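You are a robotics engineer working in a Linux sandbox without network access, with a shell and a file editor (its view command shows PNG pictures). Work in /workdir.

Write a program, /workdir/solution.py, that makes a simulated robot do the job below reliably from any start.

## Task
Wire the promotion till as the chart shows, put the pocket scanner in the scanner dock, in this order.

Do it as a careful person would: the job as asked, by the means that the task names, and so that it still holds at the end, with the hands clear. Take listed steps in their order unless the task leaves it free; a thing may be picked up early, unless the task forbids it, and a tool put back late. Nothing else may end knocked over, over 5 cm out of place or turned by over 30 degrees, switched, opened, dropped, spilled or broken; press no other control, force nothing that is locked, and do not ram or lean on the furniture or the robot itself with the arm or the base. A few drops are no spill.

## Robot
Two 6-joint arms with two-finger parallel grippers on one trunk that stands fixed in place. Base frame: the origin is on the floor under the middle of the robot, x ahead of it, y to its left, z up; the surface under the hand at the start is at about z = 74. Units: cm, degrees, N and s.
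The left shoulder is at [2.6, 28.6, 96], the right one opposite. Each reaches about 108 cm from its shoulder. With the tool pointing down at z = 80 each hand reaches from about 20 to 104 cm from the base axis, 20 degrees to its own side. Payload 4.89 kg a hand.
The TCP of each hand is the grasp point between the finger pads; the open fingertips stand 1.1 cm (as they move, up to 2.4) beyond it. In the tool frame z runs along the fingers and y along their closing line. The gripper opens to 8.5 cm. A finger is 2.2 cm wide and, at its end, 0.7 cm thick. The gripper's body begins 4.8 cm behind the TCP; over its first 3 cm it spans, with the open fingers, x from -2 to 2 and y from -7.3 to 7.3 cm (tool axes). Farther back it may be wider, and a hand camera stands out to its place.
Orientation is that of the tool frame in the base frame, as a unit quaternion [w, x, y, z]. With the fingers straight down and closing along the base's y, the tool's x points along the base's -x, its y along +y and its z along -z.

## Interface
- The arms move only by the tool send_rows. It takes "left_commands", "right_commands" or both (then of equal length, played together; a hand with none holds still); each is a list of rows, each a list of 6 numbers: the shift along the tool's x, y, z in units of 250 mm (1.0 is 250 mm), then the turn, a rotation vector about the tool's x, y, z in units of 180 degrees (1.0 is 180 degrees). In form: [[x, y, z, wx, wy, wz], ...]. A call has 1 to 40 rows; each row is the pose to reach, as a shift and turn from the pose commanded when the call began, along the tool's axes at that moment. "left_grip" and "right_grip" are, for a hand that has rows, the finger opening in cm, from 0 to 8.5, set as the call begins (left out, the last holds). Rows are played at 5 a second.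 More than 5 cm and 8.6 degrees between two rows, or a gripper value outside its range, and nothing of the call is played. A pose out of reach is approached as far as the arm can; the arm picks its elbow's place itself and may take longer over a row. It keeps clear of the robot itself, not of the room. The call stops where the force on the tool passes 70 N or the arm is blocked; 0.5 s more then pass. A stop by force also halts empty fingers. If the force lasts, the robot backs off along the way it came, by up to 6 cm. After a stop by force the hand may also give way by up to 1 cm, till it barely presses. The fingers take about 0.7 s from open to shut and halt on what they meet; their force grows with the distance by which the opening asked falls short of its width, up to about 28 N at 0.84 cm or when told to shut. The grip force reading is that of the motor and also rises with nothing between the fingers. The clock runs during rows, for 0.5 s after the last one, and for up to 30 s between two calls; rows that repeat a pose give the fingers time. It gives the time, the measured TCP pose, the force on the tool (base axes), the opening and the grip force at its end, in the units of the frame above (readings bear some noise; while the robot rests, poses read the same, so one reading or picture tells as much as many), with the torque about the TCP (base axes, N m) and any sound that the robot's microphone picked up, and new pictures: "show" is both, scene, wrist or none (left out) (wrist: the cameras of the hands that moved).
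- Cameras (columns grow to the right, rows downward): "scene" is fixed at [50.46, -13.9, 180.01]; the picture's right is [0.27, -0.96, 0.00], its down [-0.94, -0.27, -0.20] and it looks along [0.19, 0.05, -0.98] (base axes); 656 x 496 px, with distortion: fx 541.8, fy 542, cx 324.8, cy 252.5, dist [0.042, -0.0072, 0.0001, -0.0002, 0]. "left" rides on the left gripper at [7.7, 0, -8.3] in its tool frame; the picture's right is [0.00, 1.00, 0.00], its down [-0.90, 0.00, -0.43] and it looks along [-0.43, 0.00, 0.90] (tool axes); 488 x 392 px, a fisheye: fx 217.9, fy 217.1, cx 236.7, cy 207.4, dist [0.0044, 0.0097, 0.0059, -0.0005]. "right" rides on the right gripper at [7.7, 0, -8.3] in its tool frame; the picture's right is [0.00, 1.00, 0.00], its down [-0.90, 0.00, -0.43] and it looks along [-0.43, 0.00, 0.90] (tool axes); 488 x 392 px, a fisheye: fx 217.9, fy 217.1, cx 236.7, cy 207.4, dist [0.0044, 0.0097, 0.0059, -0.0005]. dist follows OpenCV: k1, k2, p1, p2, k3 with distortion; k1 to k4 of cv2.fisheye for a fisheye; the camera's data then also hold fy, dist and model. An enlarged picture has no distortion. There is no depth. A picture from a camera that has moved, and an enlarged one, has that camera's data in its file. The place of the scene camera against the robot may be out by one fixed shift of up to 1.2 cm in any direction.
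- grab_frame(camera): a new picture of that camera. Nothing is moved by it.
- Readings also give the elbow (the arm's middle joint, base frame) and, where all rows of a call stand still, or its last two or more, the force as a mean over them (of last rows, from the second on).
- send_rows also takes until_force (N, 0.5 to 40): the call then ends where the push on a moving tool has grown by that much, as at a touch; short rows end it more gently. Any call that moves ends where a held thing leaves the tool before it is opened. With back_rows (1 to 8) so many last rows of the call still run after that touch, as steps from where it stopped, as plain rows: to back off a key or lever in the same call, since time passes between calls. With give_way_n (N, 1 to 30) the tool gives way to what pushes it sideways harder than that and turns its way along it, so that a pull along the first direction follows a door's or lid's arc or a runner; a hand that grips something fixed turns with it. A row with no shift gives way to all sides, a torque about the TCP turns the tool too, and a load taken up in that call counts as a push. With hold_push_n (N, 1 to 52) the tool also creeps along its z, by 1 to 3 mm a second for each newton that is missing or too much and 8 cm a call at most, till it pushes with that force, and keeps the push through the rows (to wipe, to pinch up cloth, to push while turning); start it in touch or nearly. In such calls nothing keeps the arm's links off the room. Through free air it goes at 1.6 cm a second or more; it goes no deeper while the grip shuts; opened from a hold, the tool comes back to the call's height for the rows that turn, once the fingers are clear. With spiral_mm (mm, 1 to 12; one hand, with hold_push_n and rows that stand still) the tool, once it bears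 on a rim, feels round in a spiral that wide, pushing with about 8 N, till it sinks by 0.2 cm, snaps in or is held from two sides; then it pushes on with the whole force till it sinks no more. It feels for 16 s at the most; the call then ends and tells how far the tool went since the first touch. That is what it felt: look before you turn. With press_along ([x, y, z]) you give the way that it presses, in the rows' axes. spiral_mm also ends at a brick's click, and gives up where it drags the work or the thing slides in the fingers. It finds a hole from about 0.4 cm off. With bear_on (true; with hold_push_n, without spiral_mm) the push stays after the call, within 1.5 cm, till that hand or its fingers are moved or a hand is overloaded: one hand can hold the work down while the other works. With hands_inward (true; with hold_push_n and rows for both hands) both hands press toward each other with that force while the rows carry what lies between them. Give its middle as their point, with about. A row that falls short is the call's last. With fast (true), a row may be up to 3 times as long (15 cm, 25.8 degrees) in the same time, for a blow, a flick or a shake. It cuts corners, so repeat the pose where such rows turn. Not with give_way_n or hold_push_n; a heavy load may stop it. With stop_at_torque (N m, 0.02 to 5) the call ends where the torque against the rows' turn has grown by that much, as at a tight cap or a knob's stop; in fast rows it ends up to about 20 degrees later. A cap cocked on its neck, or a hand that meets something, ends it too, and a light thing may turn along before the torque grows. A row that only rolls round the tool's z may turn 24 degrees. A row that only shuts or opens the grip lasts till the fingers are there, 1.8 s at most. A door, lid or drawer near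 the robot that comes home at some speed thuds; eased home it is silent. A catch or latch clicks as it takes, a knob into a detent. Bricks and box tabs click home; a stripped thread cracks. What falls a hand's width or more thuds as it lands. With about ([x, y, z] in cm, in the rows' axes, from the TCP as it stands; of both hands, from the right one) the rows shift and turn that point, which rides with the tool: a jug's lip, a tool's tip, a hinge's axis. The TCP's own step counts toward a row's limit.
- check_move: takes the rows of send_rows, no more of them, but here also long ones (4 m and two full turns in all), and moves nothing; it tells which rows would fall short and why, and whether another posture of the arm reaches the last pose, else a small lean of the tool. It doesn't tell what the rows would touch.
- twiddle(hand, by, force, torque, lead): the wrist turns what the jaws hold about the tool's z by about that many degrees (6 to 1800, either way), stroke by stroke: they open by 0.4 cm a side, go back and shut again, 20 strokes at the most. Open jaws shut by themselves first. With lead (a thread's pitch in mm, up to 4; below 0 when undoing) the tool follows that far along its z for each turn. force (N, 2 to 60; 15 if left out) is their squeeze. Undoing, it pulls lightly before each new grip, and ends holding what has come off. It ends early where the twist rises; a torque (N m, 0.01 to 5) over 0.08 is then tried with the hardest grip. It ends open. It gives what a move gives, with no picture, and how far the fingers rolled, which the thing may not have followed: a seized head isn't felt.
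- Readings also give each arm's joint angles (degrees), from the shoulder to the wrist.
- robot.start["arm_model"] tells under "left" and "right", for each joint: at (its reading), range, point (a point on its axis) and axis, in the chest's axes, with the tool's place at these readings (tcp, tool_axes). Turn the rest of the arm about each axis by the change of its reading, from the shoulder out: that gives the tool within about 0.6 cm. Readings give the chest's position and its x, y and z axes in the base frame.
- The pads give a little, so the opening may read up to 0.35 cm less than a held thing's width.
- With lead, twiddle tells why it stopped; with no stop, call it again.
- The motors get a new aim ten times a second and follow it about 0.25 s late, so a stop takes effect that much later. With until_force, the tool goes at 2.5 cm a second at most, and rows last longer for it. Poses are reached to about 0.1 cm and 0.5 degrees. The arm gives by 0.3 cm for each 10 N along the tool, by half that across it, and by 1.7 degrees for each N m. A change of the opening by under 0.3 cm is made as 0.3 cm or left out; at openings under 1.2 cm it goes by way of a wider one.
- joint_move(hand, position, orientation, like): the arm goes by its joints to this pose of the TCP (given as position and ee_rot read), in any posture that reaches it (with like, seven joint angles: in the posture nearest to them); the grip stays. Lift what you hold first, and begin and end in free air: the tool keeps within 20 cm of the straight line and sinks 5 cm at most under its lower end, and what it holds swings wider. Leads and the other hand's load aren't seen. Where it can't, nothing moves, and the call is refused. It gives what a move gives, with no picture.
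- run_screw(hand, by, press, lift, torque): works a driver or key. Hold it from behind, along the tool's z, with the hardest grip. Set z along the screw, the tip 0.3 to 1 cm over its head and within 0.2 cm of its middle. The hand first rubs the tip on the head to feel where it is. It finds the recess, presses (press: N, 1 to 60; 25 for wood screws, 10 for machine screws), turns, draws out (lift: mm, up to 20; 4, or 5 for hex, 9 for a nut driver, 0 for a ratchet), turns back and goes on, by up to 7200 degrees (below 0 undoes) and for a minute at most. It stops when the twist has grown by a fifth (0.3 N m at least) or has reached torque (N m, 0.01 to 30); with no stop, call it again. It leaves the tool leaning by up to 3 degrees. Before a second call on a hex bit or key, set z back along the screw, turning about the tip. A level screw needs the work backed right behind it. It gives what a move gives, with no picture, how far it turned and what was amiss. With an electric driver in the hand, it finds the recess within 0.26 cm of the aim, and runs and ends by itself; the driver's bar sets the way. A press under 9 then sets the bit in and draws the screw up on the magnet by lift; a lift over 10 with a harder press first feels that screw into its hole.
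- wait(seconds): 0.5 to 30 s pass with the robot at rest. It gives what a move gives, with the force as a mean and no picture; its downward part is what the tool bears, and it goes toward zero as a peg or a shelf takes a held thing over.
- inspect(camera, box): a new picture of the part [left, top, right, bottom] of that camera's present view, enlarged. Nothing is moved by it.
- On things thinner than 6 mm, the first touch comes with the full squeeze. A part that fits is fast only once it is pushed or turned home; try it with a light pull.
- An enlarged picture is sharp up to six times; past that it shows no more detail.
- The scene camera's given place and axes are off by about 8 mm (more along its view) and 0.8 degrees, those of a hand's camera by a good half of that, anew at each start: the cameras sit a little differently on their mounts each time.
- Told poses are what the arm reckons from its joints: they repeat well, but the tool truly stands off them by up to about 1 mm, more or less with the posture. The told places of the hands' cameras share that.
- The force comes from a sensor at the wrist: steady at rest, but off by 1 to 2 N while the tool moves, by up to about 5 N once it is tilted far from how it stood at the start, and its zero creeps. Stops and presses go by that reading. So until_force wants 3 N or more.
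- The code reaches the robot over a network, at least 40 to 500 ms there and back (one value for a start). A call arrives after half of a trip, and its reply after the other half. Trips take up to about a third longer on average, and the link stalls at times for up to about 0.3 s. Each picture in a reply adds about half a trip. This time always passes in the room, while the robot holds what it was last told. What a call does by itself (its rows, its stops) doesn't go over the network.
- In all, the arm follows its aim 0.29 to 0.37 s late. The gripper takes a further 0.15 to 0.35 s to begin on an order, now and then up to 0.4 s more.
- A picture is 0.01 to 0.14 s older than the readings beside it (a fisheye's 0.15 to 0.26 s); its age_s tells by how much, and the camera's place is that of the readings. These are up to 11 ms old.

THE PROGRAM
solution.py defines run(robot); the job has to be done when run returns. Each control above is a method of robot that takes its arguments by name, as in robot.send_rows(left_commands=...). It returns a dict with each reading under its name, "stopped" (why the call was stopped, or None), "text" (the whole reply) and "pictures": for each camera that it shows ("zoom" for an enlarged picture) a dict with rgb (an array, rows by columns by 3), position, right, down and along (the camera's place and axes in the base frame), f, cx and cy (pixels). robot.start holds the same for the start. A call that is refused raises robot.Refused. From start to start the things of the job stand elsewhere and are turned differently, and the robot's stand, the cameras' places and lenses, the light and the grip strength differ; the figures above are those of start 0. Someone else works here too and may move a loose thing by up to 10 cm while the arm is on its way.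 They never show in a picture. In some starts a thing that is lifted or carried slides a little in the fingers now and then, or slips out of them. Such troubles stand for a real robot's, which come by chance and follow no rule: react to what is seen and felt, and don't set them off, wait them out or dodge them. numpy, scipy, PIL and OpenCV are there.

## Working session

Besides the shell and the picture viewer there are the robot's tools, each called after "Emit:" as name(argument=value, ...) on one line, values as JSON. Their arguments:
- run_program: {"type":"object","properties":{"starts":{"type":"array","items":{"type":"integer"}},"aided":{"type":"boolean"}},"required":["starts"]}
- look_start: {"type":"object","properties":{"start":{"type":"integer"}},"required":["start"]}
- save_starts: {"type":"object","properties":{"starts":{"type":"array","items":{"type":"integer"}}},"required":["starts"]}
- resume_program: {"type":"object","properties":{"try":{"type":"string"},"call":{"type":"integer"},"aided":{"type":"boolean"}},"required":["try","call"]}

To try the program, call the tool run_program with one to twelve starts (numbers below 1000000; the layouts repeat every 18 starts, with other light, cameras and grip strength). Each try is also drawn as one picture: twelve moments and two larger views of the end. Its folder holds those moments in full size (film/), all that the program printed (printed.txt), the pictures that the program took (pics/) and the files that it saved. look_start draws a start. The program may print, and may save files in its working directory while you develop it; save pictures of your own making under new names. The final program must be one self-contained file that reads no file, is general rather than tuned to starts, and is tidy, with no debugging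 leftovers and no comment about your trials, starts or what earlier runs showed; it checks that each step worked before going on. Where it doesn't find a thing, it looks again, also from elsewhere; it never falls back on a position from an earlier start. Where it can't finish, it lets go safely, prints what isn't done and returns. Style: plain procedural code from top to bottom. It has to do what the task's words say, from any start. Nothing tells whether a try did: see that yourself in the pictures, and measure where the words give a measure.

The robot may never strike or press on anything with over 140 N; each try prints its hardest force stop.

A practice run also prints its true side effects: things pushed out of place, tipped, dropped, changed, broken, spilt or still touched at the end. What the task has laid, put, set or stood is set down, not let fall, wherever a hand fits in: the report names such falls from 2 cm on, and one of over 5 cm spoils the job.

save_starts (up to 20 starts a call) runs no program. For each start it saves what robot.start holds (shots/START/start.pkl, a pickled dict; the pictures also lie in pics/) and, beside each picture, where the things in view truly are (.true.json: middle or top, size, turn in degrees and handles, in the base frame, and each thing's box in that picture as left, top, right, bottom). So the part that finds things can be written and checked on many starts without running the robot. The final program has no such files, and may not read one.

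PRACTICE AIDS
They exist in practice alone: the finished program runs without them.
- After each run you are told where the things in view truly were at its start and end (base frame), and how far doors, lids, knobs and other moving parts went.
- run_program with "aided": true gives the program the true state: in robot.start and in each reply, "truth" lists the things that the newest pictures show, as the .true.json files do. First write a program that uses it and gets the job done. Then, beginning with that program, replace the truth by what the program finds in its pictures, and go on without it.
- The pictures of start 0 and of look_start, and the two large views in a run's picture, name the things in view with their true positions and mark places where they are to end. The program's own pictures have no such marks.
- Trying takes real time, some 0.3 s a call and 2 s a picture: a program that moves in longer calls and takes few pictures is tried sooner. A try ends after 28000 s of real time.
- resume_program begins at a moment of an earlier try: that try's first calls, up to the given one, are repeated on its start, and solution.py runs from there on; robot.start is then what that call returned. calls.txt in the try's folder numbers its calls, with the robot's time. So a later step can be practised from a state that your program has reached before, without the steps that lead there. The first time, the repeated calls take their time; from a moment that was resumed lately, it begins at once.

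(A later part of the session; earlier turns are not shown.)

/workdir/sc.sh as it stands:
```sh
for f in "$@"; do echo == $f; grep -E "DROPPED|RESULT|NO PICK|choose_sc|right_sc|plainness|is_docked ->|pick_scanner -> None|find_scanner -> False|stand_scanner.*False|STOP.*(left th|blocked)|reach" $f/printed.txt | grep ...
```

Emit:
run_program(starts=[0,1,3,7,14,12,9,16], aided=true)

```text
start 0: the program ran to its end; ended at 293 s after 160 calls; force stops 0; side effects: none; picture: runs/016_start0/film.png
truly, at the start (base frame, cm): yellow lead middle [64.3, 16.2, 74.5]; yellow plug middle [72.2, 13.5, 74.6], turned -67.0 degrees; yellow plug middle [68.0, 23.5, 74.6], turned -70.0 degrees; blue lead middle [64.2, 22.3, 74.3]; blue plug middle [71.8, 8.9, 74.6], turned -91.0 degrees; blue plug middle [74.5, 34.9, 74.6], turned -93.0 degrees; green lead middle [56.8, 22.0, 70.5]; green plug middle [67.7, 2.3, 74.9], turned -95.0 degrees; green plug middle [66.5, 42.5, 74.9], turned -81.0 degrees; white lead middle [64.8, -16.7, 74.2]; white plug middle [74.7, 0.0, 74.6], turned -90.0 degrees; white plug middle [74.4, -33.3, 74.6], turned -91.0 degrees; red lead middle [66.4, -24.6, 74.4]; red plug middle [67.8, -14.9, 74.6], turned -55.0 degrees; red plug middle [75.9, -28.0, 74.6], turned -66.0 degrees; pocket scanner middle [75.3, -44.3, 79.0], turned 90.0 degrees
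truly, at the end (base frame, cm): yellow lead middle [64.3, 16.2, 74.5]; yellow plug middle [72.2, 13.5, 74.6], turned -67.0 degrees; yellow plug middle [68.0, 23.5, 74.6], turned -70.0 degrees; blue lead middle [64.2, 22.3, 74.3]; blue plug middle [71.8, 8.9, 74.6], turned -91.0 degrees; blue plug middle [74.5, 34.9, 74.6], turned -93.0 degrees; green lead middle [56.8, 22.0, 70.5]; green plug middle [67.7, 2.3, 74.9], turned -95.0 degrees; green plug middle [66.5, 42.5, 74.9], turned -81.0 degrees; white lead middle [64.8, -16.7, 74.2]; white plug middle [74.7, 0.0, 74.6], turned -90.0 degrees; white plug middle [74.4, -33.3, 74.6], turned -91.0 degrees; red lead middle [66.4, -24.6, 74.4]; red plug middle [67.8, -14.9, 74.6], turned -55.0 degrees; red plug middle [75.9, -28.0, 74.6], turned -66.0 degrees; pocket scanner middle [85.3, -34.6, 81.6], turned -90.0 degrees

start 1: the program ran to its end; ended at 321 s after 283 calls; force stops 0; side effects: none; picture: runs/016_start1/film.png
truly, at the start (base frame, cm): yellow lead middle [74.0, 34.3, 74.3]; yellow plug middle [79.8, 28.4, 74.6], turned -93.0 degrees; yellow plug middle [80.6, 39.5, 74.6], turned -94.0 degrees; blue lead middle [74.5, 38.3, 74.3]; blue plug middle [79.2, 23.8, 74.6], turned -104.0 degrees; blue plug middle [87.1, 47.8, 74.6], turned -109.0 degrees; green lead middle [70.7, 36.7, 74.3]; green plug middle [85.7, 18.5, 74.6], turned -81.0 degrees; green plug middle [78.4, 58.9, 74.6], turned -80.0 degrees; white lead middle [75.9, -3.7, 74.3]; white plug middle [85.7, 12.8, 74.6], turned -90.0 degrees; white plug middle [85.6, -20.5, 74.6], turned -90.0 degrees; red lead middle [76.2, 3.5, 74.3]; red plug middle [86.3, 3.8, 74.6], turned -131.0 degrees; red plug middle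 [75.6, -5.2, 74.6], turned -129.0 degrees; pocket scanner middle [80.0, -26.0, 79.0], turned 63.0 degrees
truly, at the end (base frame, cm): yellow lead middle [74.0, 34.3, 74.3]; yellow plug middle [79.8, 28.4, 74.6], turned -93.0 degrees; yellow plug middle [80.6, 39.5, 74.6], turned -94.0 degrees; blue lead middle [74.5, 38.3, 74.3]; blue plug middle [79.2, 23.8, 74.6], turned -104.0 degrees; blue plug middle [87.1, 47.8, 74.6], turned -109.0 degrees; green lead middle [70.7, 36.7, 74.3]; green plug middle [85.7, 18.5, 74.6], turned -81.0 degrees; green plug middle [78.4, 58.9, 74.6], turned -80.0 degrees; white lead middle [75.9, -3.7, 74.3]; white plug middle [85.7, 12.8, 74.6], turned -90.0 degrees; white plug middle [85.6, -20.5, 74.6], turned -90.0 degrees; red lead middle [76.2, 3.5, 74.3]; red plug middle [86.3, 3.8, 74.6], turned -131.0 degrees; red plug middle [75.6, -5.2, 74.6], turned -129.0 degrees; pocket scanner middle [93.8, -16.4, 81.9], turned -149.0 degrees

start 3: the program ran to its end; ended at 430 s after 275 calls; force stops 0; side effects: none; picture: runs/016_start3/film.png
truly, at the start (base frame, cm): yellow lead middle [66.0, 38.7, 74.3]; yellow plug middle [71.8, 32.6, 74.6], turned -95.0 degrees; yellow plug middle [72.6, 43.7, 74.6], turned -96.0 degrees; blue lead middle [65.3, 40.5, 74.3]; blue plug middle [75.9, 28.5, 74.6], turned -84.0 degrees; blue plug middle [72.8, 54.6, 74.6], turned -83.0 degrees; green lead middle [62.8, 44.5, 74.2]; green plug middle [75.3, 24.5, 74.6], turned -87.0 degrees; green plug middle [73.4, 65.5, 74.6], turned -87.0 degrees; white lead middle [64.9, 0.9, 74.2]; white plug middle [72.8, 18.6, 74.6], turned -83.0 degrees; white plug middle [76.8, -14.5, 74.6], turned -83.0 degrees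; red lead middle [64.9, 3.1, 74.3]; red plug middle [71.4, 10.0, 74.6], turned -93.0 degrees; red plug middle [71.1, -4.2, 74.6], turned -91.0 degrees; pocket scanner middle [78.1, -24.7, 79.0], turned -95.0 degrees
truly, at the end (base frame, cm): yellow lead middle [66.0, 38.7, 74.3]; yellow plug middle [71.8, 32.6, 74.6], turned -95.0 degrees; yellow plug middle [72.6, 43.7, 74.6], turned -96.0 degrees; blue lead middle [65.3, 40.5, 74.3]; blue plug middle [75.9, 28.5, 74.6], turned -84.0 degrees; blue plug middle [72.8, 54.6, 74.6], turned -83.0 degrees; green lead middle [62.8, 44.5, 74.2]; green plug middle [75.3, 24.5, 74.6], turned -87.0 degrees; green plug middle [73.4, 65.5, 74.6], turned -87.0 degrees; white lead middle [64.9, 0.9, 74.2]; white plug middle [72.8, 18.6, 74.6], turned -83.0 degrees; white plug middle [76.8, -14.5, 74.6], turned -83.0 degrees; red lead middle [64.9, 3.1, 74.3]; red plug middle [71.4, 10.0, 74.6], turned -93.0 degrees; red plug middle [71.1, -4.2, 74.6], turned -91.0 degrees; pocket scanner middle [78.6, -25.5, 75.4], turned 87.0 degrees

start 7: the program ran to its end; ended at 346 s after 197 calls; force stops 0; side effects: none; picture: runs/016_start7/film.png
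truly, at the start (base frame, cm): yellow lead middle [67.7, 24.8, 74.3]; yellow plug middle [74.9, 20.6, 74.6], turned -78.0 degrees; yellow plug middle [72.6, 31.5, 74.6], turned -78.0 degrees; blue lead middle [64.8, 23.0, 74.3]; blue plug middle [77.0, 12.7, 74.6], turned -75.0 degrees; blue plug middle [70.0, 38.1, 74.6], turned -75.0 degrees; green lead middle [58.5, 31.9, 73.8]; green plug middle [65.7, 9.6, 74.6], turned -101.0 degrees; green plug middle [73.6, 49.8, 74.6], turned -101.0 degrees; white lead middle [66.9, -11.1, 74.2]; white plug middle [76.5, 5.6, 74.6], turned -90.0 degrees; white plug middle [76.8, -27.7, 74.6], turned -90.0 degrees; red lead middle [64.4, -16.2, 74.6]; red plug middle [68.6, -7.7, 74.7], turned -75.0 degrees; red plug middle [72.4, -21.3, 74.6], turned -75.0 degrees; pocket scanner middle [86.7, -39.7, 79.0], turned 173.0 degrees
truly, at the end (base frame, cm): yellow lead middle [67.7, 24.8, 74.3]; yellow plug middle [74.9, 20.6, 74.6], turned -78.0 degrees; yellow plug middle [72.6, 31.5, 74.6], turned -78.0 degrees; blue lead middle [64.8, 23.0, 74.3]; blue plug middle [77.0, 12.7, 74.6], turned -75.0 degrees; blue plug middle [70.0, 38.1, 74.6], turned -75.0 degrees; green lead middle [58.5, 31.9, 73.8]; green plug middle [65.7, 9.6, 74.6], turned -101.0 degrees; green plug middle [73.6, 49.8, 74.6], turned -101.0 degrees; white lead middle [66.9, -11.1, 74.2]; white plug middle [76.5, 5.6, 74.6], turned -90.0 degrees; white plug middle [76.8, -27.7, 74.6], turned -90.0 degrees; red lead middle [64.4, -16.2, 74.6]; red plug middle [68.6, -7.7, 74.7], turned -75.0 degrees; red plug middle [72.4, -21.3, 74.6], turned -75.0 degrees; pocket scanner middle [85.5, -29.6, 81.6], turned -90.0 degrees

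start 14: the program ran to its end; ended at 562 s after 317 calls; force stops 0; side effects: pos scanner was dropped, not set down; pocket scanner was let fall 11 cm into its place; picture: runs/016_start14/film.png
truly, at the start (base frame, cm): yellow lead middle [71.8, 19.7, 74.3]; yellow plug middle [76.6, 12.9, 74.6], turned -103.0 degrees; yellow plug middle [79.1, 23.7, 74.6], turned -103.0 degrees; blue lead middle [67.9, 23.7, 74.3]; blue plug middle [70.5, 7.9, 74.6], turned -115.0 degrees; blue plug middle [81.6, 31.8, 74.6], turned -115.0 degrees; green lead middle [63.7, 24.0, 73.8]; green plug middle [73.2, 2.5, 74.6], turned -95.0 degrees; green plug middle [77.0, 43.3, 74.6], turned -95.0 degrees; white lead middle [69.1, -18.2, 74.3]; white plug middle [80.5, -1.9, 74.6], turned -91.0 degrees; white plug middle [77.6, -35.0, 74.6], turned -94.0 degrees; red lead middle [69.9, -18.1, 74.4]; red plug middle [73.2, -9.7, 74.7], turned -71.0 degrees; red plug middle [78.6, -21.7, 74.6], turned -65.0 degrees; pocket scanner middle [89.6, -46.0, 79.0], turned 103.0 degrees
truly, at the end (base frame, cm): yellow lead middle [71.8, 19.7, 74.3]; yellow plug middle [76.6, 12.9, 74.6], turned -103.0 degrees; yellow plug middle [79.1, 23.7, 74.6], turned -103.0 degrees; blue lead middle [67.9, 23.7, 74.3]; blue plug middle [70.5, 7.9, 74.6], turned -115.0 degrees; blue plug middle [81.6, 31.8, 74.6], turned -115.0 degrees; green lead middle [63.7, 24.0, 73.8]; green plug middle [73.2, 2.5, 74.6], turned -95.0 degrees; green plug middle [77.0, 43.3, 74.6], turned -95.0 degrees; white lead middle [69.1, -18.2, 74.3]; white plug middle [80.5, -1.9, 74.6], turned -91.0 degrees; white plug middle [77.6, -35.0, 74.6], turned -94.0 degrees; red lead middle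 [69.9, -18.1, 74.4]; red plug middle [73.2, -9.7, 74.7], turned -71.0 degrees; red plug middle [78.6, -21.7, 74.6], turned -65.0 degrees; pocket scanner middle [95.0, -53.2, 75.4], turned 30.0 degrees

start 12: the program ran to its end; ended at 260 s after 118 calls; force stops 0; side effects: none; picture: runs/016_start12/film.png
truly, at the start (base frame, cm): yellow lead middle [66.3, 28.4, 74.3]; yellow plug middle [73.9, 24.9, 74.6], turned -73.0 degrees; yellow plug middle [70.7, 35.5, 74.6], turned -73.0 degrees; blue lead middle [64.9, 30.6, 74.3]; blue plug middle [76.5, 19.7, 74.6], turned -78.0 degrees; blue plug middle [70.9, 45.4, 74.6], turned -78.0 degrees; green lead middle [57.1, 37.0, 72.2]; green plug middle [65.3, 15.1, 74.7], turned -101.0 degrees; green plug middle [71.2, 55.5, 74.6], turned -94.0 degrees; white lead middle [59.9, -8.0, 74.2]; white plug middle [65.9, 10.3, 74.6], turned -78.0 degrees; white plug middle [72.9, -22.3, 74.6], turned -78.0 degrees; red lead middle [65.4, -9.0, 74.3]; red plug middle [67.0, 0.3, 74.6], turned -57.0 degrees; red plug middle [74.6, -11.5, 74.6], turned -57.0 degrees; pocket scanner middle [80.8, -0.6, 79.0], turned 128.0 degrees
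truly, at the end (base frame, cm): yellow lead middle [66.3, 28.4, 74.3]; yellow plug middle [73.9, 24.9, 74.6], turned -73.0 degrees; yellow plug middle [70.7, 35.5, 74.6], turned -73.0 degrees; blue lead middle [64.9, 30.6, 74.3]; blue plug middle [76.5, 19.7, 74.6], turned -78.0 degrees; blue plug middle [70.9, 45.4, 74.6], turned -78.0 degrees; green lead middle [57.1, 37.0, 72.2]; green plug middle [65.3, 15.1, 74.7], turned -101.0 degrees; green plug middle [71.2, 55.5, 74.6], turned -94.0 degrees; white lead middle [59.9, -8.0, 74.2]; white plug middle [65.9, 10.3, 74.6], turned -78.0 degrees; white plug middle [72.9, -22.3, 74.6], turned -78.0 degrees; red lead middle [65.4, -9.0, 74.3]; red plug middle [67.0, 0.3, 74.6], turned -57.0 degrees; red plug middle [74.6, -11.5, 74.6], turned -57.0 degrees; pocket scanner middle [85.6, -24.5, 81.6], turned 91.0 degrees

start 9: the program ran to its end; ended at 381 s after 198 calls; force stops 0; side effects: none; picture: runs/016_start9/film.png
truly, at the start (base frame, cm): yellow lead middle [65.6, 43.3, 74.3]; yellow plug middle [67.3, 35.1, 74.6], turned -127.0 degrees; yellow plug middle [73.9, 44.1, 74.6], turned -127.0 degrees; blue lead middle [63.7, 39.7, 74.3]; blue plug middle [73.1, 26.9, 74.6], turned -88.0 degrees; blue plug middle [72.3, 53.1, 74.6], turned -88.0 degrees; green lead middle [59.5, 40.0, 74.1]; green plug middle [75.5, 22.8, 74.6], turned -76.0 degrees; green plug middle [65.8, 62.6, 74.6], turned -76.0 degrees; white lead middle [62.9, 0.1, 74.2]; white plug middle [68.8, 18.4, 74.6], turned -78.0 degrees; white plug middle [76.0, -14.1, 74.6], turned -78.0 degrees; red lead middle [65.5, 3.1, 74.3]; red plug middle [73.3, 8.6, 74.6], turned -102.0 degrees; red plug middle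 [70.2, -5.1, 74.6], turned -102.0 degrees; pocket scanner middle [83.3, -25.4, 79.0], turned 25.0 degrees
truly, at the end (base frame, cm): yellow lead middle [65.6, 43.3, 74.3]; yellow plug middle [67.3, 35.1, 74.6], turned -127.0 degrees; yellow plug middle [73.9, 44.1, 74.6], turned -127.0 degrees; blue lead middle [63.7, 39.7, 74.3]; blue plug middle [73.1, 26.9, 74.6], turned -88.0 degrees; blue plug middle [72.3, 53.1, 74.6], turned -88.0 degrees; green lead middle [59.5, 40.0, 74.1]; green plug middle [75.5, 22.8, 74.6], turned -76.0 degrees; green plug middle [65.8, 62.6, 74.6], turned -76.0 degrees; white lead middle [62.9, 0.1, 74.2]; white plug middle [68.8, 18.4, 74.6], turned -78.0 degrees; white plug middle [76.0, -14.1, 74.6], turned -78.0 degrees; red lead middle [65.5, 3.1, 74.3]; red plug middle [73.3, 8.6, 74.6], turned -102.0 degrees; red plug middle [70.2, -5.1, 74.6], turned -102.0 degrees; pocket scanner middle [85.5, -14.4, 81.6], turned 90.0 degrees

start 16: the program ran to its end; ended at 382 s after 218 calls; force stops 0; side effects: none; picture: runs/016_start16/film.png
truly, at the start (base frame, cm): yellow lead middle [72.5, 21.4, 74.3]; yellow plug middle [80.4, 18.9, 74.6], turned -66.0 degrees; yellow plug middle [75.9, 29.0, 74.6], turned -66.0 degrees; blue lead middle [70.1, 26.7, 74.3]; blue plug middle [77.0, 12.6, 74.6], turned -98.0 degrees; blue plug middle [81.6, 38.0, 74.6], turned -96.0 degrees; green lead middle [69.9, 26.9, 74.3]; green plug middle [81.6, 7.1, 74.6], turned -88.0 degrees; green plug middle [80.1, 48.1, 74.6], turned -86.0 degrees; white lead middle [69.8, -12.9, 74.2]; white plug middle [79.5, 3.8, 74.6], turned -90.0 degrees; white plug middle [79.5, -29.5, 74.6], turned -90.0 degrees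; red lead middle [74.5, -11.8, 74.3]; red plug middle [82.3, -6.4, 74.6], turned -103.0 degrees; red plug middle [79.1, -20.1, 74.6], turned -103.0 degrees; pocket scanner middle [70.8, -24.1, 79.0], turned 112.0 degrees
truly, at the end (base frame, cm): yellow lead middle [72.5, 21.4, 74.3]; yellow plug middle [80.4, 18.9, 74.6], turned -66.0 degrees; yellow plug middle [75.9, 29.0, 74.6], turned -66.0 degrees; blue lead middle [70.1, 26.7, 74.3]; blue plug middle [77.0, 12.6, 74.6], turned -98.0 degrees; blue plug middle [81.6, 38.0, 74.6], turned -96.0 degrees; green lead middle [69.9, 26.9, 74.3]; green plug middle [81.6, 7.1, 74.6], turned -88.0 degrees; green plug middle [80.1, 48.1, 74.6], turned -86.0 degrees; white lead middle [69.8, -12.9, 74.2]; white plug middle [79.5, 3.8, 74.6], turned -90.0 degrees; white plug middle [79.5, -29.5, 74.6], turned -90.0 degrees; red lead middle [74.5, -11.8, 74.3]; red plug middle [82.3, -6.4, 74.6], turned -103.0 degrees; red plug middle [79.1, -20.1, 74.6], turned -103.0 degrees; pocket scanner middle [90.4, -29.7, 81.6], turned 90.0 degrees
```

```bash
cd /workdir && ./sc.sh runs/016_start*
```

```text
== runs/016_start0
38 grasp (0, 2.20, 20) ;
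DROPPED [ 3.08 -7.58  0.  ] [{'centre': [98.0, -48.6, 75.4], yaw: 119.0, 'tilt': 90;55 plainness 0.00 ;59 plainness 0.11 ;67 grasp (0, 2.20, 100) ;77 right_scanner True ;90 plainness -0.09 ;95 plainness 0.06 ;96 grasp (2, 2.20, -60) ;106 right_scanner True ;116 grasp (2, 2.20, 20) ;134 is_docked True ;134 RESULT True [{'centre': [85.3, -34.6, 81.6], yaw: -90.0, 'tilt': 0;158 find_scanner False ;158 NO PICK FOR DROP;

== runs/016_start1
38 grasp (0, 2.20, 20) ;
DROPPED [ 0.44 -2.49  0.  ] [{'centre': [93.9, -16.3, 81.9], yaw: -153.0, 'tilt': 90;59 plainness -0.03 ;63 plainness 0.07 ;72 grasp (1, 2.20, -110) ;73    send right  ['right hand out of reach, approached as far as the arm can: row 11 (row 11: joint 3 at its ;73 pick_scanner None ;84 plainness -0.03 ;88 plainness 0.08 ;97 grasp (1, 2.20, -110) ;107 right_scanner False ;121 plainness -0.03 ;125 plainness 0.07 ;134 grasp (1, 2.20, -110) ;144 right_scanner False ;157 plainness 0.07 ;162 plainness -0.02 ;171 grasp (3, 2.20, -110) ;181 right_scanner False ;195 plainness -0.04 ;199 plainness 0.07 ;208 grasp (1, 2.20, -110) ;218 right_scanner False ;232 plainness -0.03 ;236 plainness 0.07 ;243 gra

== runs/016_start12
38 grasp (3, 1.40, 10) ;
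DROPPED [ 0.79 -1.65  0.  ] [{'centre': [85.4, -26.4, 81.7], yaw: 90.0, 'tilt': 61;54 plainness 0.00 ;57 plainness -0.36 ;58 grasp (3, 2.20, -20) ;67 right_scanner True ;77 grasp (0, 2.20, 20) ;95 is_docked True ;95 RESULT True [{'centre': [85.6, -24.5, 81.6], yaw: 91.0, 'tilt': 0;116 plainness 0.06 ;116 plainness 0.00 ;116 grasp None ;116 pick_scanner None ;116 NO PICK FOR DROP;

== runs/016_start14
38 grasp (0, 2.20, 20) ;
DROPPED [ 2.32 -8.7   0.  ] [{'centre': [100.9, -42.6, 75.4], yaw: 94.0, 'tilt': 90;55 plainness 0.00 ;59 plainness 0.12 ;69 grasp (0, 2.20, 110) ;79 right_scanner True ;92 plainness -0.09 ;97 plainness 0.07 ;98 grasp (2, 2.20, -60) ;104 pick_scanner None ;115 plainness -0.08 ;120 plainness 0.07 ;121 grasp (2, 2.20, -50) ;131 right_scanner True ;141 grasp (2, 2.20, 20) ;159 is_docked True ;159 RESULT True [{'centre': [90.7, -34.5, 81.6], yaw: -90.0, 'tilt': 0;172 grasp (0, 2.20, 20) ;
DROPPED [  3.47 -10.19   0.  ] [{'centre': [95.0, -53.2, 75.4], yaw: 30.0, 'tilt': 90;192 plainness 0.08 ;193 plainness 0.00 ;199 grasp (0, 2.20, 90) ;201    send right  ['right hand out of reach, approached as far as the arm can: row 8 (row 8: joint 3 at its e;201 pick_scanner None ;208 plainness 0.00 ;212 plainness 0.10 ;218 grasp (0, 2.20, 90) ;220    send right  ['right hand out of reach, approached as far as the arm can: row 8 (row 8: joint 3 at its e;220 pick_scanner None ;230 plainness 0.09 ;231 plainness 0.00 ;237 grasp (0, 2.20, 90) ;239    send right  ['right hand out of reach, approached as far as the arm can: row 8 (row 8: joint 3 at its e;239 pick_scanner None ;249 plainness 0.0

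== runs/016_start16
38 grasp (0, 2.20, 20) ;
DROPPED [  4.36 -11.67   0.  ] [{'centre': [89.8, -45.6, 75.4], yaw: 138.0, 'tilt': 90;60 plainness -0.15 ;61 plainness 0.00 ;62 grasp (2, 2.20, -50) ;72 right_scanner True ;82 grasp (0, 2.20, 20) ;101 is_docked True ;101 RESULT True [{'centre': [90.6, -29.7, 81.6], yaw: 90.0, 'tilt': 0;108 grasp (0, 2.20, 20) ;114    send right  ['STOP7 the held thing left th'] at [92.85, -36.66, 89.44] F [0.6, 0.4, -1.0] gap 2.36 2.0;
DROPPED [ 3.55 -9.46  0.  ] [{'centre': [88.4, -48.3, 76.3], yaw: 104.0, 'tilt': 90;127 plainness 0.09 ;133 plainness -0.06 ;134 grasp (1, 2.20, 50) ;136    send right  ['right hand out of reach, approached as far as the arm can: row 9 (row 9: joint 3 at its e;136 pick_scanner None ;147 plainness -0.06 ;152 plainness 0.10 ;153 grasp (3, 2.20, 50) ;163 right_scanner True ;173 grasp (0, 2.20, 20) ;192 is_docked True ;192 RESULT True [{'centre': [90.4, -29.7, 81.6], yaw: 90.0, 'tilt': 0;216 find_scanner False ;216 NO PICK FOR DROP;

== runs/016_start3
38 grasp (0, 2.20, 20) ;
DROPPED [ 0.5  -2.58  0.  ] [{'centre': [85.5, -13.1, 81.9], yaw: 128.0, 'tilt': 90;58 plainness -0.13 ;61 plainness 0.05 ;62 grasp (1, 2.20, -130) ;71 right_scanner True ;84 plainness -0.11 ;89 plainness 0.04 ;90 grasp (1, 2.20, -60) ;97 pick_scanner None ;108 plainness -0.10 ;113 plainness 0.06 ;114 grasp (3, 2.20, 50) ;124 right_scanner True ;134 grasp (0, 2.20, 20) ;152 is_docked True ;152 RESULT True [{'centre': [85.6, -14.4, 81.6], yaw: -90.0, 'tilt': 0;159 grasp (0, 2.20, 20) ;165    send right  ['STOP7 the held thing left th'] at [87.75, -21.34, 89.41] F [0.6, -0.4, -1.3] gap 2.39 1.5;
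DROPPED [ 3.27 -9.24  0.  ] [{'centre': [78.6, -25.5, 75.4], yaw: 87.0, 'tilt': 90;175 plainness 0.00 ;179 plainness 0.11 ;181 grasp (0, 2.20, 60) ;183    send right  ['right hand out of reach, approached as far as the arm can: row 5 (row 5: joint 3 at its e;183 pick_scanner None ;193 plainness 0.11 ;194 plainness 0.00 ;196 grasp (0, 2.20, 60) ;198    send right  ['right hand out of reach, approached as far as the arm can: row 5 (row 5: joint 3 at its e;198 pick_scanner None ;208 plainness 0.11 ;209 plainness 0.00 ;211 grasp (0, 2.20, 60) ;213    send right  ['right hand out of reach, approached as far as the arm can: row 5 (row 5: joint 3 at its e;213 pick_scanner None ;223 plainness 0.10 ;

== runs/016_start7
38 grasp (0, 2.20, 20) ;
DROPPED [ 1.36 -4.16  0.  ] [{'centre': [81.8, -40.5, 75.4], yaw: -171.0, 'tilt': 90;58 plainness -0.11 ;63 plainness 0.09 ;64 grasp (0, 2.20, 50) ;74 right_scanner True ;84 grasp (0, 2.20, 20) ;103 is_docked True ;103 RESULT True [{'centre': [85.4, -29.7, 81.6], yaw: -90.0, 'tilt': 0;110 grasp (0, 2.20, 20) ;
DROPPED [ 0.48 -2.99  0.  ] [{'centre': [85.6, -29.5, 81.6], yaw: -90.0, 'tilt': 0;138 grasp (0, 2.20, 20) ;155 is_docked True ;155 RESULT True [{'centre': [85.4, -29.7, 81.6], yaw: -90.0, 'tilt': 0;162 grasp (0, 2.20, 20) ;
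DROPPED [ 0.75 -2.35  0.  ] [{'centre': [85.7, -29.7, 81.6], yaw: -89.0, 'tilt': 0;178 grasp (0, 2.20, 20) ;195 is_docked True ;195 RESULT True [{'centre': [85.5, -29.6, 81.6], yaw: -90.0, 'tilt': 0;

== runs/016_start9
38 grasp (0, 2.20, 20) ;
DROPPED [ 0.93 -2.45  0.  ] [{'centre': [86.6, -17.5, 84.6], yaw: 90.0, 'tilt': 0;55 grasp (2, 2.20, 20) ;70 is_docked True ;70 RESULT True [{'centre': [85.5, -14.4, 81.6], yaw: 90.0, 'tilt': 0;77 grasp (0, 2.20, 20) ;83    send right  ['STOP7 the held thing left th'] at [87.03, -19.17, 89.41] F [-0.1, 0.5, 0.7] gap 0.0 4.4;
DROPPED [ 1.58 -4.9   0.  ] [{'centre': [85.3, -16.5, 81.7], yaw: 90.0, 'tilt': 72;92 plainness 0.00 ;95 plainness -0.16 ;96 grasp (3, 2.20, -40) ;105 right_scanner True ;115 grasp (0, 2.20, 20) ;133 is_docked True ;133 RESULT True [{'centre': [85.5, -14.4, 81.6], yaw: 90.0, 'tilt': 0;140 grasp (0, 2.20, 20) ;146    send right  ['STOP7 the held thing left th'] at [88.03, -21.62, 89.38] F [0.1, -0.1, 0.9] gap 2.83 2.3;
DROPPED [  3.74 -10.56   0.  ] [{'centre': [85.4, -16.4, 81.7], yaw: 90.0, 'tilt': 67;158 plainness -0.35 ;158 plainness 0.00 ;159 grasp (1, 2.20, -30) ;168 right_scanner True ;178 grasp (0, 2.20, 20) ;196 is_docked True ;196 RESULT True [{'centre': [85.5, -14.4, 81.6], yaw: 90.0, 'tilt': 0;
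```

```bash
cd /workdir && wc -l main.py && sed -n 1,420p main.py
```

```text
1293 main.py
"""Wire the promotion till as its chart shows, then put the pocket scanner in its dock.

Everything is found with the two hand cameras. Lengths are in cm, angles in degrees and
forces in N. A pose is a pair (position, axes), the axes being the columns of a matrix.
A plug's and a socket's x axis points the way that the plug goes in.
"""
import itertools

import cv2
import numpy as np
from scipy.ndimage import gaussian_filter1d
from scipy.optimize import least_squares
from scipy.spatial.transform import Rotation

# The wiring chart: lead, socket on the till, device. Each socket is framed in its lead's colour.
CHART = (("yellow", "CARD", "card reader"),
         ("blue", "DISPLAY", "customer display"),
         ("green", "BELL", "call bell"),
         ("white", "SCAN", "scanner dock"),
         ("red", "PRINT", "receipt printer"))

COUNTER_Z = 74.0
COUNTER_FRONT = 24.0                        # from the row of devices to the counter's edge
SOCKET_Z = COUNTER_Z + 3.0
FRAME_HALF = np.array([1.45, 1.1])          # the coloured frame round a socket, outside
FRAME_BAND = 0.2
# How a frame differs from its housing in red, green and blue; the last is green on a light one.
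FRAME_CONTRASTS = (("yellow", (0.70, 0.63, 0.30)), ("blue", (0.11, 0.33, 0.93)), ("white", (0.54, 0.56, 0.62)),
                   ("red", (0.97, 0.18, 0.14)), ("green", (0.30, 0.87, 0.37)), ("green", (-0.57, -0.41, -0.70)))
PLUG_HALF = np.array([1.4, 0.79, 0.6])      # a plug's body
PLUG_ROUNDING = 0.22
PIN_LENGTH = {"yellow": 1.3, "blue": 0.9, "green": 1.0, "white": 0.9, "red": 0.9}
CLEAR_MATCH = 0.82                          # how well a plug matches its template when nothing covers it
PLUG_OPENING = 2.3                          # of the fingers, to go round a plug
AIMS = ((0, 0), (0, 0), (0, 0.2), (0, -0.2), (0.2, 0), (-0.2, 0))   # beside and above a socket's middle
HOME_WITHIN = (0.11, 0.2)                   # how far out a plug may look, before and after another push
ROUND_PIN = "green"                         # the one plug that goes in at any roll
SCANNER_HALF = np.array([1.4, 2.3, 5.0])
SCANNER_ROUNDING = 0.7
POCKET_FLOOR = np.array([4.6, 0.0, -0.4])   # from the dock's socket
POCKET_DEPTH = 3.4
# Housings, as boxes from their socket: from and to what depth, half width, height.
HOUSINGS = {"till": [(0, 13, 3.8, 6.0), (9, 13, 3.8, 10.0)],
            "card reader": [(0, 12, 3.7, 6.0)],
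            "customer display": [(0, 7, 4.1, 5.5), (4, 7.5, 5.6, 16.5)],
            "call bell": [(0, 6.5, 3.4, 5.5), (0.6, 6, 2.7, 8.5)],
            "scanner dock": [(0, 7.6, 3.7, 6.1)],
            "receipt printer": [(0, 14, 6.1, 8.6), (3, 14, 5.5, 10.0)]}

CAMERA_PLACE = np.array([7.7, 0.0, -8.3])   # in the tool frame
CAMERA_AXES = np.array([[0, 1, 0], [-0.903, 0, -0.429], [-0.429, 0, 0.903]]).T
FINGER_REACH = 2.4                          # nearly shut fingertips, beyond the TCP
TOOL_DOWN = np.diag([-1.0, 1.0, -1.0])
TRAVEL_Z = 93.0
HANDS = ("left", "right")
REST = {"left": (55.0, 45.0, 105.0), "right": (55.0, -45.0, 105.0)}
UP = np.array([0.0, 0.0, 1.0])
CORNERS = np.array(list(itertools.product((-1.0, 1.0), repeat=3)))


# ---------------------------------------------------------------- geometry

def unit(vectors):
    return vectors / np.linalg.norm(vectors, axis=-1, keepdims=True)


def turn(x=0.0, y=0.0, z=0.0):
    """The rotation about x, then y, then z."""
    return Rotation.from_euler("xyz", (x, y, z), degrees=True).as_matrix()


def angles(axes):
    """Roll, pitch and yaw, as turn() takes them."""
    return Rotation.from_matrix(axes).as_euler("xyz", degrees=True)


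def angle_between(axes, other_axes):
    return np.degrees(Rotation.from_matrix(axes.T @ other_axes).magnitude())


def tool_axes(lean, yaw=0.0):
    """Fingers down and leaning forward by `lean`, the camera behind them."""
    return turn(0, -lean, yaw) @ TOOL_DOWN


def nudged(pose, change):
    """The pose shifted by change[:3] and turned by change[3:], along its own axes."""
    return pose[0] + pose[1] @ change[:3], pose[1] @ turn(*change[3:])


def seen_from(frame, pose):
    return (pose[0] - frame[0]) @ frame[1], frame[1].T @ pose[1]


def placed(frame, pose):
    return frame[0] + frame[1] @ pose[0], frame[1] @ pose[1]


def tool_for(goal, held):
    """The tool pose that brings a thing held at `held` to `goal`."""
    axes = goal[1] @ held[1].T
    return goal[0] - axes @ held[0], axes


def raised(pose, height):
    return pose[0] + height * UP, pose[1]


def solve(misfit, start, spread):
    """Least squares that forgives stray pixels; the unknowns are expected within `spread` of 0."""
    def residuals(x):
        error = misfit(x)
        return np.concatenate([np.sign(error) * np.sqrt(np.log1p(error ** 2)), x / spread])
    return least_squares(residuals, start, x_scale=spread, max_nfev=25).x


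# ---------------------------------------------------------------- moving

def tool_pose(job, hand):
    w, x, y, z = job["reply"][hand + "_ee_rot"]
    return (np.array(job["reply"][hand + "_position"], float),
            Rotation.from_quat((x, y, z, w)).as_matrix())


def finger_gap(job, hand):
    return job["reply"][hand + "_finger_gap"]


def row_to(job, hand, goal):
    shift, axes = seen_from(tool_pose(job, hand), goal)
    return np.concatenate([shift / 25, Rotation.from_matrix(axes).as_rotvec() / np.pi])


def send(job, hand, rows, opening=None, **options):
    options[hand + "_commands"] = np.asarray(rows, float).tolist()
    if opening is not None:
        options[hand + "_grip"] = float(opening)
    job["reply"] = job["robot"].send_rows(**options)
    return job["reply"]


def move(job, hand, goal, step=4.0, opening=None, **options):
    """Goes straight to the goal, `step` cm a row, and settles. True if it got there."""
    row = row_to(job, hand, goal)
    rows = max(np.linalg.norm(row[:3]) * 25 / step, np.linalg.norm(row[3:]) * 180 / min(7.5, 4 * step))
    count = int(np.clip(np.ceil(rows), 1, 37))
    shares = np.minimum(np.arange(1, count + 4) / count, 1)
    reply = send(job, hand, np.outer(shares, row), opening, **options)
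    return not reply["stopped"] and np.linalg.norm(tool_pose(job, hand)[0] - goal[0]) < 0.6


def move_exactly(job, hand, goal, step):
    """A move, with a second one to take out what the first has missed."""
    if not move(job, hand, goal, step):
        return False
    return np.linalg.norm(tool_pose(job, hand)[0] - goal[0]) < 0.06 or move(job, hand, goal, step)


def set_fingers(job, hand, opening):
    send(job, hand, np.zeros((3, 6)), opening)
    return finger_gap(job, hand)


def rise(job, hand, height=TRAVEL_Z):
    here = tool_pose(job, hand)
    if here[0][2] < height - 1:
        move(job, hand, raised(here, height - here[0][2]), 3.0)


def travel(job, hand, goal, opening=None):
    """Takes an empty hand over everything on the counter to the goal, the other one aside."""
    other = "left" if hand == "right" else "right"
    if abs(tool_pose(job, other)[0][1] - goal[0][1]) < 45:
        rest(job, other)
    rise(job, hand)
    above = raised(goal, max(0.0, TRAVEL_Z - goal[0][2]))
    if not move(job, hand, above, opening=opening):
        return False
    return goal[0][2] >= TRAVEL_Z or move(job, hand, goal, 3.0)


def rest(job, hand):
    if np.linalg.norm(tool_pose(job, hand)[0] - REST[hand]) > 2:
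        rise(job, hand)
        move(job, hand, (np.array(REST[hand]), tool_axes(10)))


def holding(job, hand):
    return finger_gap(job, hand) > 1.0 and job["reply"][hand + "_finger_force"] > 5


def set_down(job, hand):
    """Lowers whatever the hand holds till it rests on something."""
    if holding(job, hand):
        here = tool_pose(job, hand)
        move(job, hand, raised(here, COUNTER_Z + 1.5 - here[0][2]), 0.25, until_force=5)


def let_go(job, hand):
    set_fingers(job, hand, min(8.5, finger_gap(job, hand) + 2))
    rise(job, hand)


def reachable(job, hand, *goals):
    reply = job["robot"].check_move(**{hand + "_commands": [row_to(job, hand, goal).tolist() for goal in goals]})
    return "every row is in reach" in reply["text"]


def hand_for(position):
    return "left" if position[1] > 0 else "right"


def obstacles(job):
    """The housings, the plugs that are in and the scanner, each as (pose, half size)."""
    boxes = []
    for socket in job["sockets"]:
        for near, far, half_width, height in HOUSINGS[socket["device"]]:
            middle = np.array([(near + far) / 2, 0, height / 2 + COUNTER_Z - SOCKET_Z])
            boxes.append((placed(socket["pose"], (middle, np.eye(3))),
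                          np.array([(far - near) / 2, half_width, height / 2])))
        if socket["wired"]:
            boxes.append((seat(socket, 0.5), PLUG_HALF + (0.5, 0, 0)))
    if job["scanner"] is not None:
        boxes.append((job["scanner"], SCANNER_HALF))
    return boxes


def off_the_counter(tool, opening):
    """The tool pose, drawn back if need be so that the fingertips stay just above the counter."""
    position, axes = tool
    tips = position + (CORNERS * (1.1, opening / 2 + 0.7, 0) + (0, 0, FINGER_REACH)) @ axes.T
    return position + axes[:, 2] * min(0, tips[:, 2].min() - COUNTER_Z - 0.12) / max(-axes[2, 2], 0.5), axes


def clearance(boxes, tool, opening):
    """The least distance between the gripper, with its camera and wrist, and the boxes."""
    side = opening / 2
    sections = [(0, 1.1, side + 0.7, FINGER_REACH), (0, 1.1, side + 1.0, 0.5), (0, 1.4, side + 1.8, -1.4),
                (0, 1.9, side + 3.2, -3.0), (0, 2.0, 6.6, -4.8), (0, 2.0, 7.0, -6.5), (0, 3.0, 6.8, -8.0),
                (0, 3.8, 4.0, -8.5), (0, 4.2, 4.2, -11.0), (0, 4.5, 4.5, -14.0), (0, 5.0, 5.0, -17.0),
                (7.5, 2.2, 2.2, -7.0), (7.5, 3.0, 2.2, -10.5)]
    across = np.linspace(-1, 1, 5)
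    points = np.array([(x + a * half_x, b * half_y, z)
                       for x, half_x, half_y, z in sections for a in across for b in across])
    points = tool[0] + points @ tool[1].T
    least = np.inf
    for (centre, axes), half in boxes:
        outside = np.abs((points - centre) @ axes) - half
        distance = np.linalg.norm(np.maximum(outside, 0), axis=1) + np.minimum(outside.max(axis=1), 0)
        least = min(least, distance.min())
    return least


# ---------------------------------------------------------------- pictures

def project(picture, points):
    local = (np.asarray(points, float) - picture["pose"][0]) @ picture["pose"][1]
    if picture.get("model") == "fisheye":
        radius = np.hypot(local[..., 0], local[..., 1]) + 1e-9
        angle = np.arctan2(radius, local[..., 2])
        scale = angle * np.polyval([*picture["dist"][::-1], 1], angle ** 2) / radius
    else:
        scale = 1 / np.maximum(local[..., 2], 1e-3)
    return (local[..., :2] * scale[..., None] * (picture["f"], picture.get("fy", picture["f"]))
            + (picture["cx"], picture["cy"]))


def sample(image, pixels):
    pixels = pixels.astype(np.float32)
    return cv2.remap(image, pixels[..., 0], pixels[..., 1], cv2.INTER_LINEAR)


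def grid(xs, ys, z):
    x, y = np.meshgrid(xs, ys, indexing="ij")
    return np.stack([x, y, np.full_like(x, z)], axis=-1)


def develop(job, hand, picture):
    """Adds the camera's corrected pose, and the colours with the counter's tint taken out."""
    picture = dict(picture)
    told = (np.array(picture["position"], float),
            np.array([picture["right"], picture["down"], picture["along"]], float).T)
    picture["pose"] = nudged(told, job["mounting"][hand])
    rgb = picture["rgb"].astype(np.float32)
    strip = sample(rgb, project(picture, grid(np.arange(68, 79, 0.5), np.arange(-35, 60, 0.5), COUNTER_Z)))
    strip = strip[strip.min(axis=2) > 0]
    if len(strip) > 600:
        job["tints"][hand].append(np.median(strip / strip.mean(axis=1, keepdims=True), axis=0))
    tint = np.median(job["tints"][hand] or [np.ones(3)], axis=0)
    picture["colours"] = np.float32(rgb / tint / max(np.percentile(rgb.mean(axis=2), 75), 20))
    return picture


def wide_view(job, hand):
    return develop(job, hand, job["robot"].grab_frame(camera=hand)["pictures"][hand])


def close_view(job, hand, point, radius):
    """An enlarged picture of what lies within `radius` of the point."""
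    lens = dict(job["robot"].start["pictures"][hand])
    lens["pose"] = nudged(placed(tool_pose(job, hand), (CAMERA_PLACE, CAMERA_AXES)), job["mounting"][hand])
    height, width = lens["rgb"].shape[:2]
    reach = lens["f"] * np.arctan(radius / np.linalg.norm(point - lens["pose"][0]))
    centre = np.clip(project(lens, point), reach, (width - reach, height - reach))
    box = [int(value) for value in (*(centre - reach), *(centre + reach))]
    return develop(job, hand, job["robot"].inspect(camera=hand, box=box)["pictures"]["zoom"])


def aim(point, distance, lean, yaw=0.0):
    """The tool pose from which the camera sees the point at that distance, clear of the fingers."""
    axes = tool_axes(lean, yaw)
    return point - axes @ (CAMERA_PLACE + distance * CAMERA_AXES[:, 2]), axes


def strength(colours, colour):
    """How much of a colour there is; the bare counter has none of any, lit or in shadow."""
    red, green, blue = np.moveaxis(colours, -1, 0)
    if colour == "yellow":
        return np.minimum(red, green) - blue
    if colour == "blue":
        return blue - np.maximum(red, green)
    if colour == "green":
        return green - np.maximum(red, blue)
    if colour == "red":
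        return red - np.maximum(green, blue)
    if colour == "teal":
        return np.minimum(green, blue) - red - 0.5 * np.abs(blue - green)
    return blue - red


def likeness(picture, colour):
    """From 0 to 1: whether each pixel shows a thing of that colour, whatever its shading."""
    colours = cv2.GaussianBlur(picture["colours"], (0, 0), 0.7 if "model" in picture else 1.2)
    low, high = {"yellow": (0.07, 0.18), "blue": (0.10, 0.20), "green": (0.03, 0.10), "red": (0.10, 0.22),
                 "teal": (0.03, 0.07), "white": (0.015, 0.045)}[colour]
    share = strength(colours, colour) / (colours.sum(axis=2) + 0.15)
    like = np.clip((share - low) / (high - low), 0, 1)
    if colour == "white":
        like *= np.clip((colours.min(axis=2) - 0.3) / 0.2, 0, 1) * np.clip((0.16 - share) / 0.04, 0, 1)
    return like.astype(np.float32)


def covered_by(picture, boxes):
    """Which pixels the boxes cover."""
    mask = np.zeros(picture["colours"].shape[:2], np.uint8)
    faces = np.array([p for p in itertools.product(np.linspace(-1, 1, 5), repeat=3) if np.abs(p).max() == 1])
    for (centre, axes), half in boxes:
        pixels = project(picture, centre + (faces * (half + 0.15)) @ axes.T)
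        cv2.fillConvexPoly(mask, cv2.convexHull(np.int32(np.round(pixels))), 1)
    return mask > 0


def trace(picture, score, like, pose, edge, reach):
    """Looks across a model's edge points for where the score falls most steeply.

    Returns the points that were seen, the pixels where they were, and the edges' normals there.
    """
    points, outward, along = edge
    world = pose[0] + points @ pose[1].T
    pixels = project(picture, world)
    tangent = unit(project(picture, world + 0.01 * along @ pose[1].T) - pixels)
    normal = tangent[:, ::-1] * (1, -1)
    normal *= np.sign(np.sum(normal * (project(picture, world + 0.01 * outward @ pose[1].T) - pixels),
                             axis=1, keepdims=True))
    margin = 4
    span = max(3, int(reach * picture["f"] / np.linalg.norm(pose[0] - picture["pose"][0])))
    steps = np.arange(-span - margin, span + margin + 1)
    lines = [pixels[:, None] + steps[:, None] * normal[:, None] + k * tangent[:, None] for k in (-3, -1, 1, 3)]
    fall = -gaussian_filter1d(np.mean([sample(score, line) for line in lines], axis=0), 1.3, axis=1, order=1)
    merit = fall[:, margin:-margin]
    if like is not None:
        inside = np.mean([sample(like, line) for line in lines], axis=0)
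        merit = merit * (0.1 + inside[:, :-2 * margin]) * (1.1 - inside[:, 2 * margin:])
    rows, best = np.arange(len(points)), merit.argmax(axis=1) + margin
    for _ in range(2):
        best = np.clip(best + np.argmax([fall[rows, best + k] for k in (-1, 0, 1)], axis=0) - 1, 1, len(steps) - 2)
    before, peak, after = (fall[rows, best + k] for k in (-1, 0, 1))
    offset = steps[best] + np.clip(0.5 * (after - before) / np.maximum(2 * peak - before - after, 1e-9), -1, 1)
    height, width = score.shape
    seen = ((peak > 0.2 * np.percentile(peak, 75)) & (np.abs(offset) < span + 0.5)
            & np.all((pixels > span) & (pixels < (width - span, height - span)), axis=1))
    return points[seen], (pixels + offset[:, None] * normal)[seen], normal[seen]


def misfit(picture, pose, traced):
    """By how many pixels the traced edge points miss the model at that pose."""
    points, pixels, normal = traced
    return np.sum((project(picture, pose[0] + points @ pose[1].T) - pixels) * normal, axis=1)


def outline(half, rounding, eye):
    """Points on the silhouette of a rounded box seen from `eye`, in the box's own frame."""
    corners = CORNERS * (half - rounding)
    view = unit(-eye)
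    right = unit(np.cross(view, (0.3, 0.9, 0.1)))
    rays = corners - eye
    flat = np.stack([rays @ right, rays @ np.cross(view, right)], axis=1) / (rays @ view)[:, None]
    ring = corners[cv2.convexHull(np.float32(1000 * flat), returnPoints=False).ravel()]
    ends = np.roll(ring, -1, axis=0)
    normals = unit(np.cross(ring - eye, ends - eye))
    normals *= np.sign(np.sum(normals * ring, axis=1, keepdims=True))
    points, outward = [], []
    for start, end, normal, next_normal in zip(ring, ends, normals, np.roll(normals, -1, axis=0)):
        count = int(np.linalg.norm(end - start) / (half.max() / 14)) + 1
        points += [start + (end - start) * (k + 0.5) / count for k in range(count)] + [end, end]
        outward += [normal] * count + [unit(2 * normal + next_normal), unit(normal + 2 * next_normal)]
    outward = np.array(outward)
    points = np.array(points) + rounding * outward
    return points, outward, unit(np.cross(outward, points - eye))


def edges_of(colour, eye):
    """The scanner's silhouette, or a plug's without the stretch that its boot and cable cover."""
    if colour == "teal":
        return outline(SCANNER_HALF, SCANNER_ROUNDING, eye)
    edge = outline(PLUG_HALF, PLUG_ROUNDING, eye)
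    points = edge[0]
    boot = np.outer(np.linspace(-PLUG_HALF[0], -PLUG_HALF[0] - 1.6, 12), (1, 0, 0))
    clear = np.linalg.norm(np.cross(unit(points - eye)[:, None], boot - eye), axis=2).min(axis=1) > 0.44
    if colour == "white":    # its pin may look as white as its body
```

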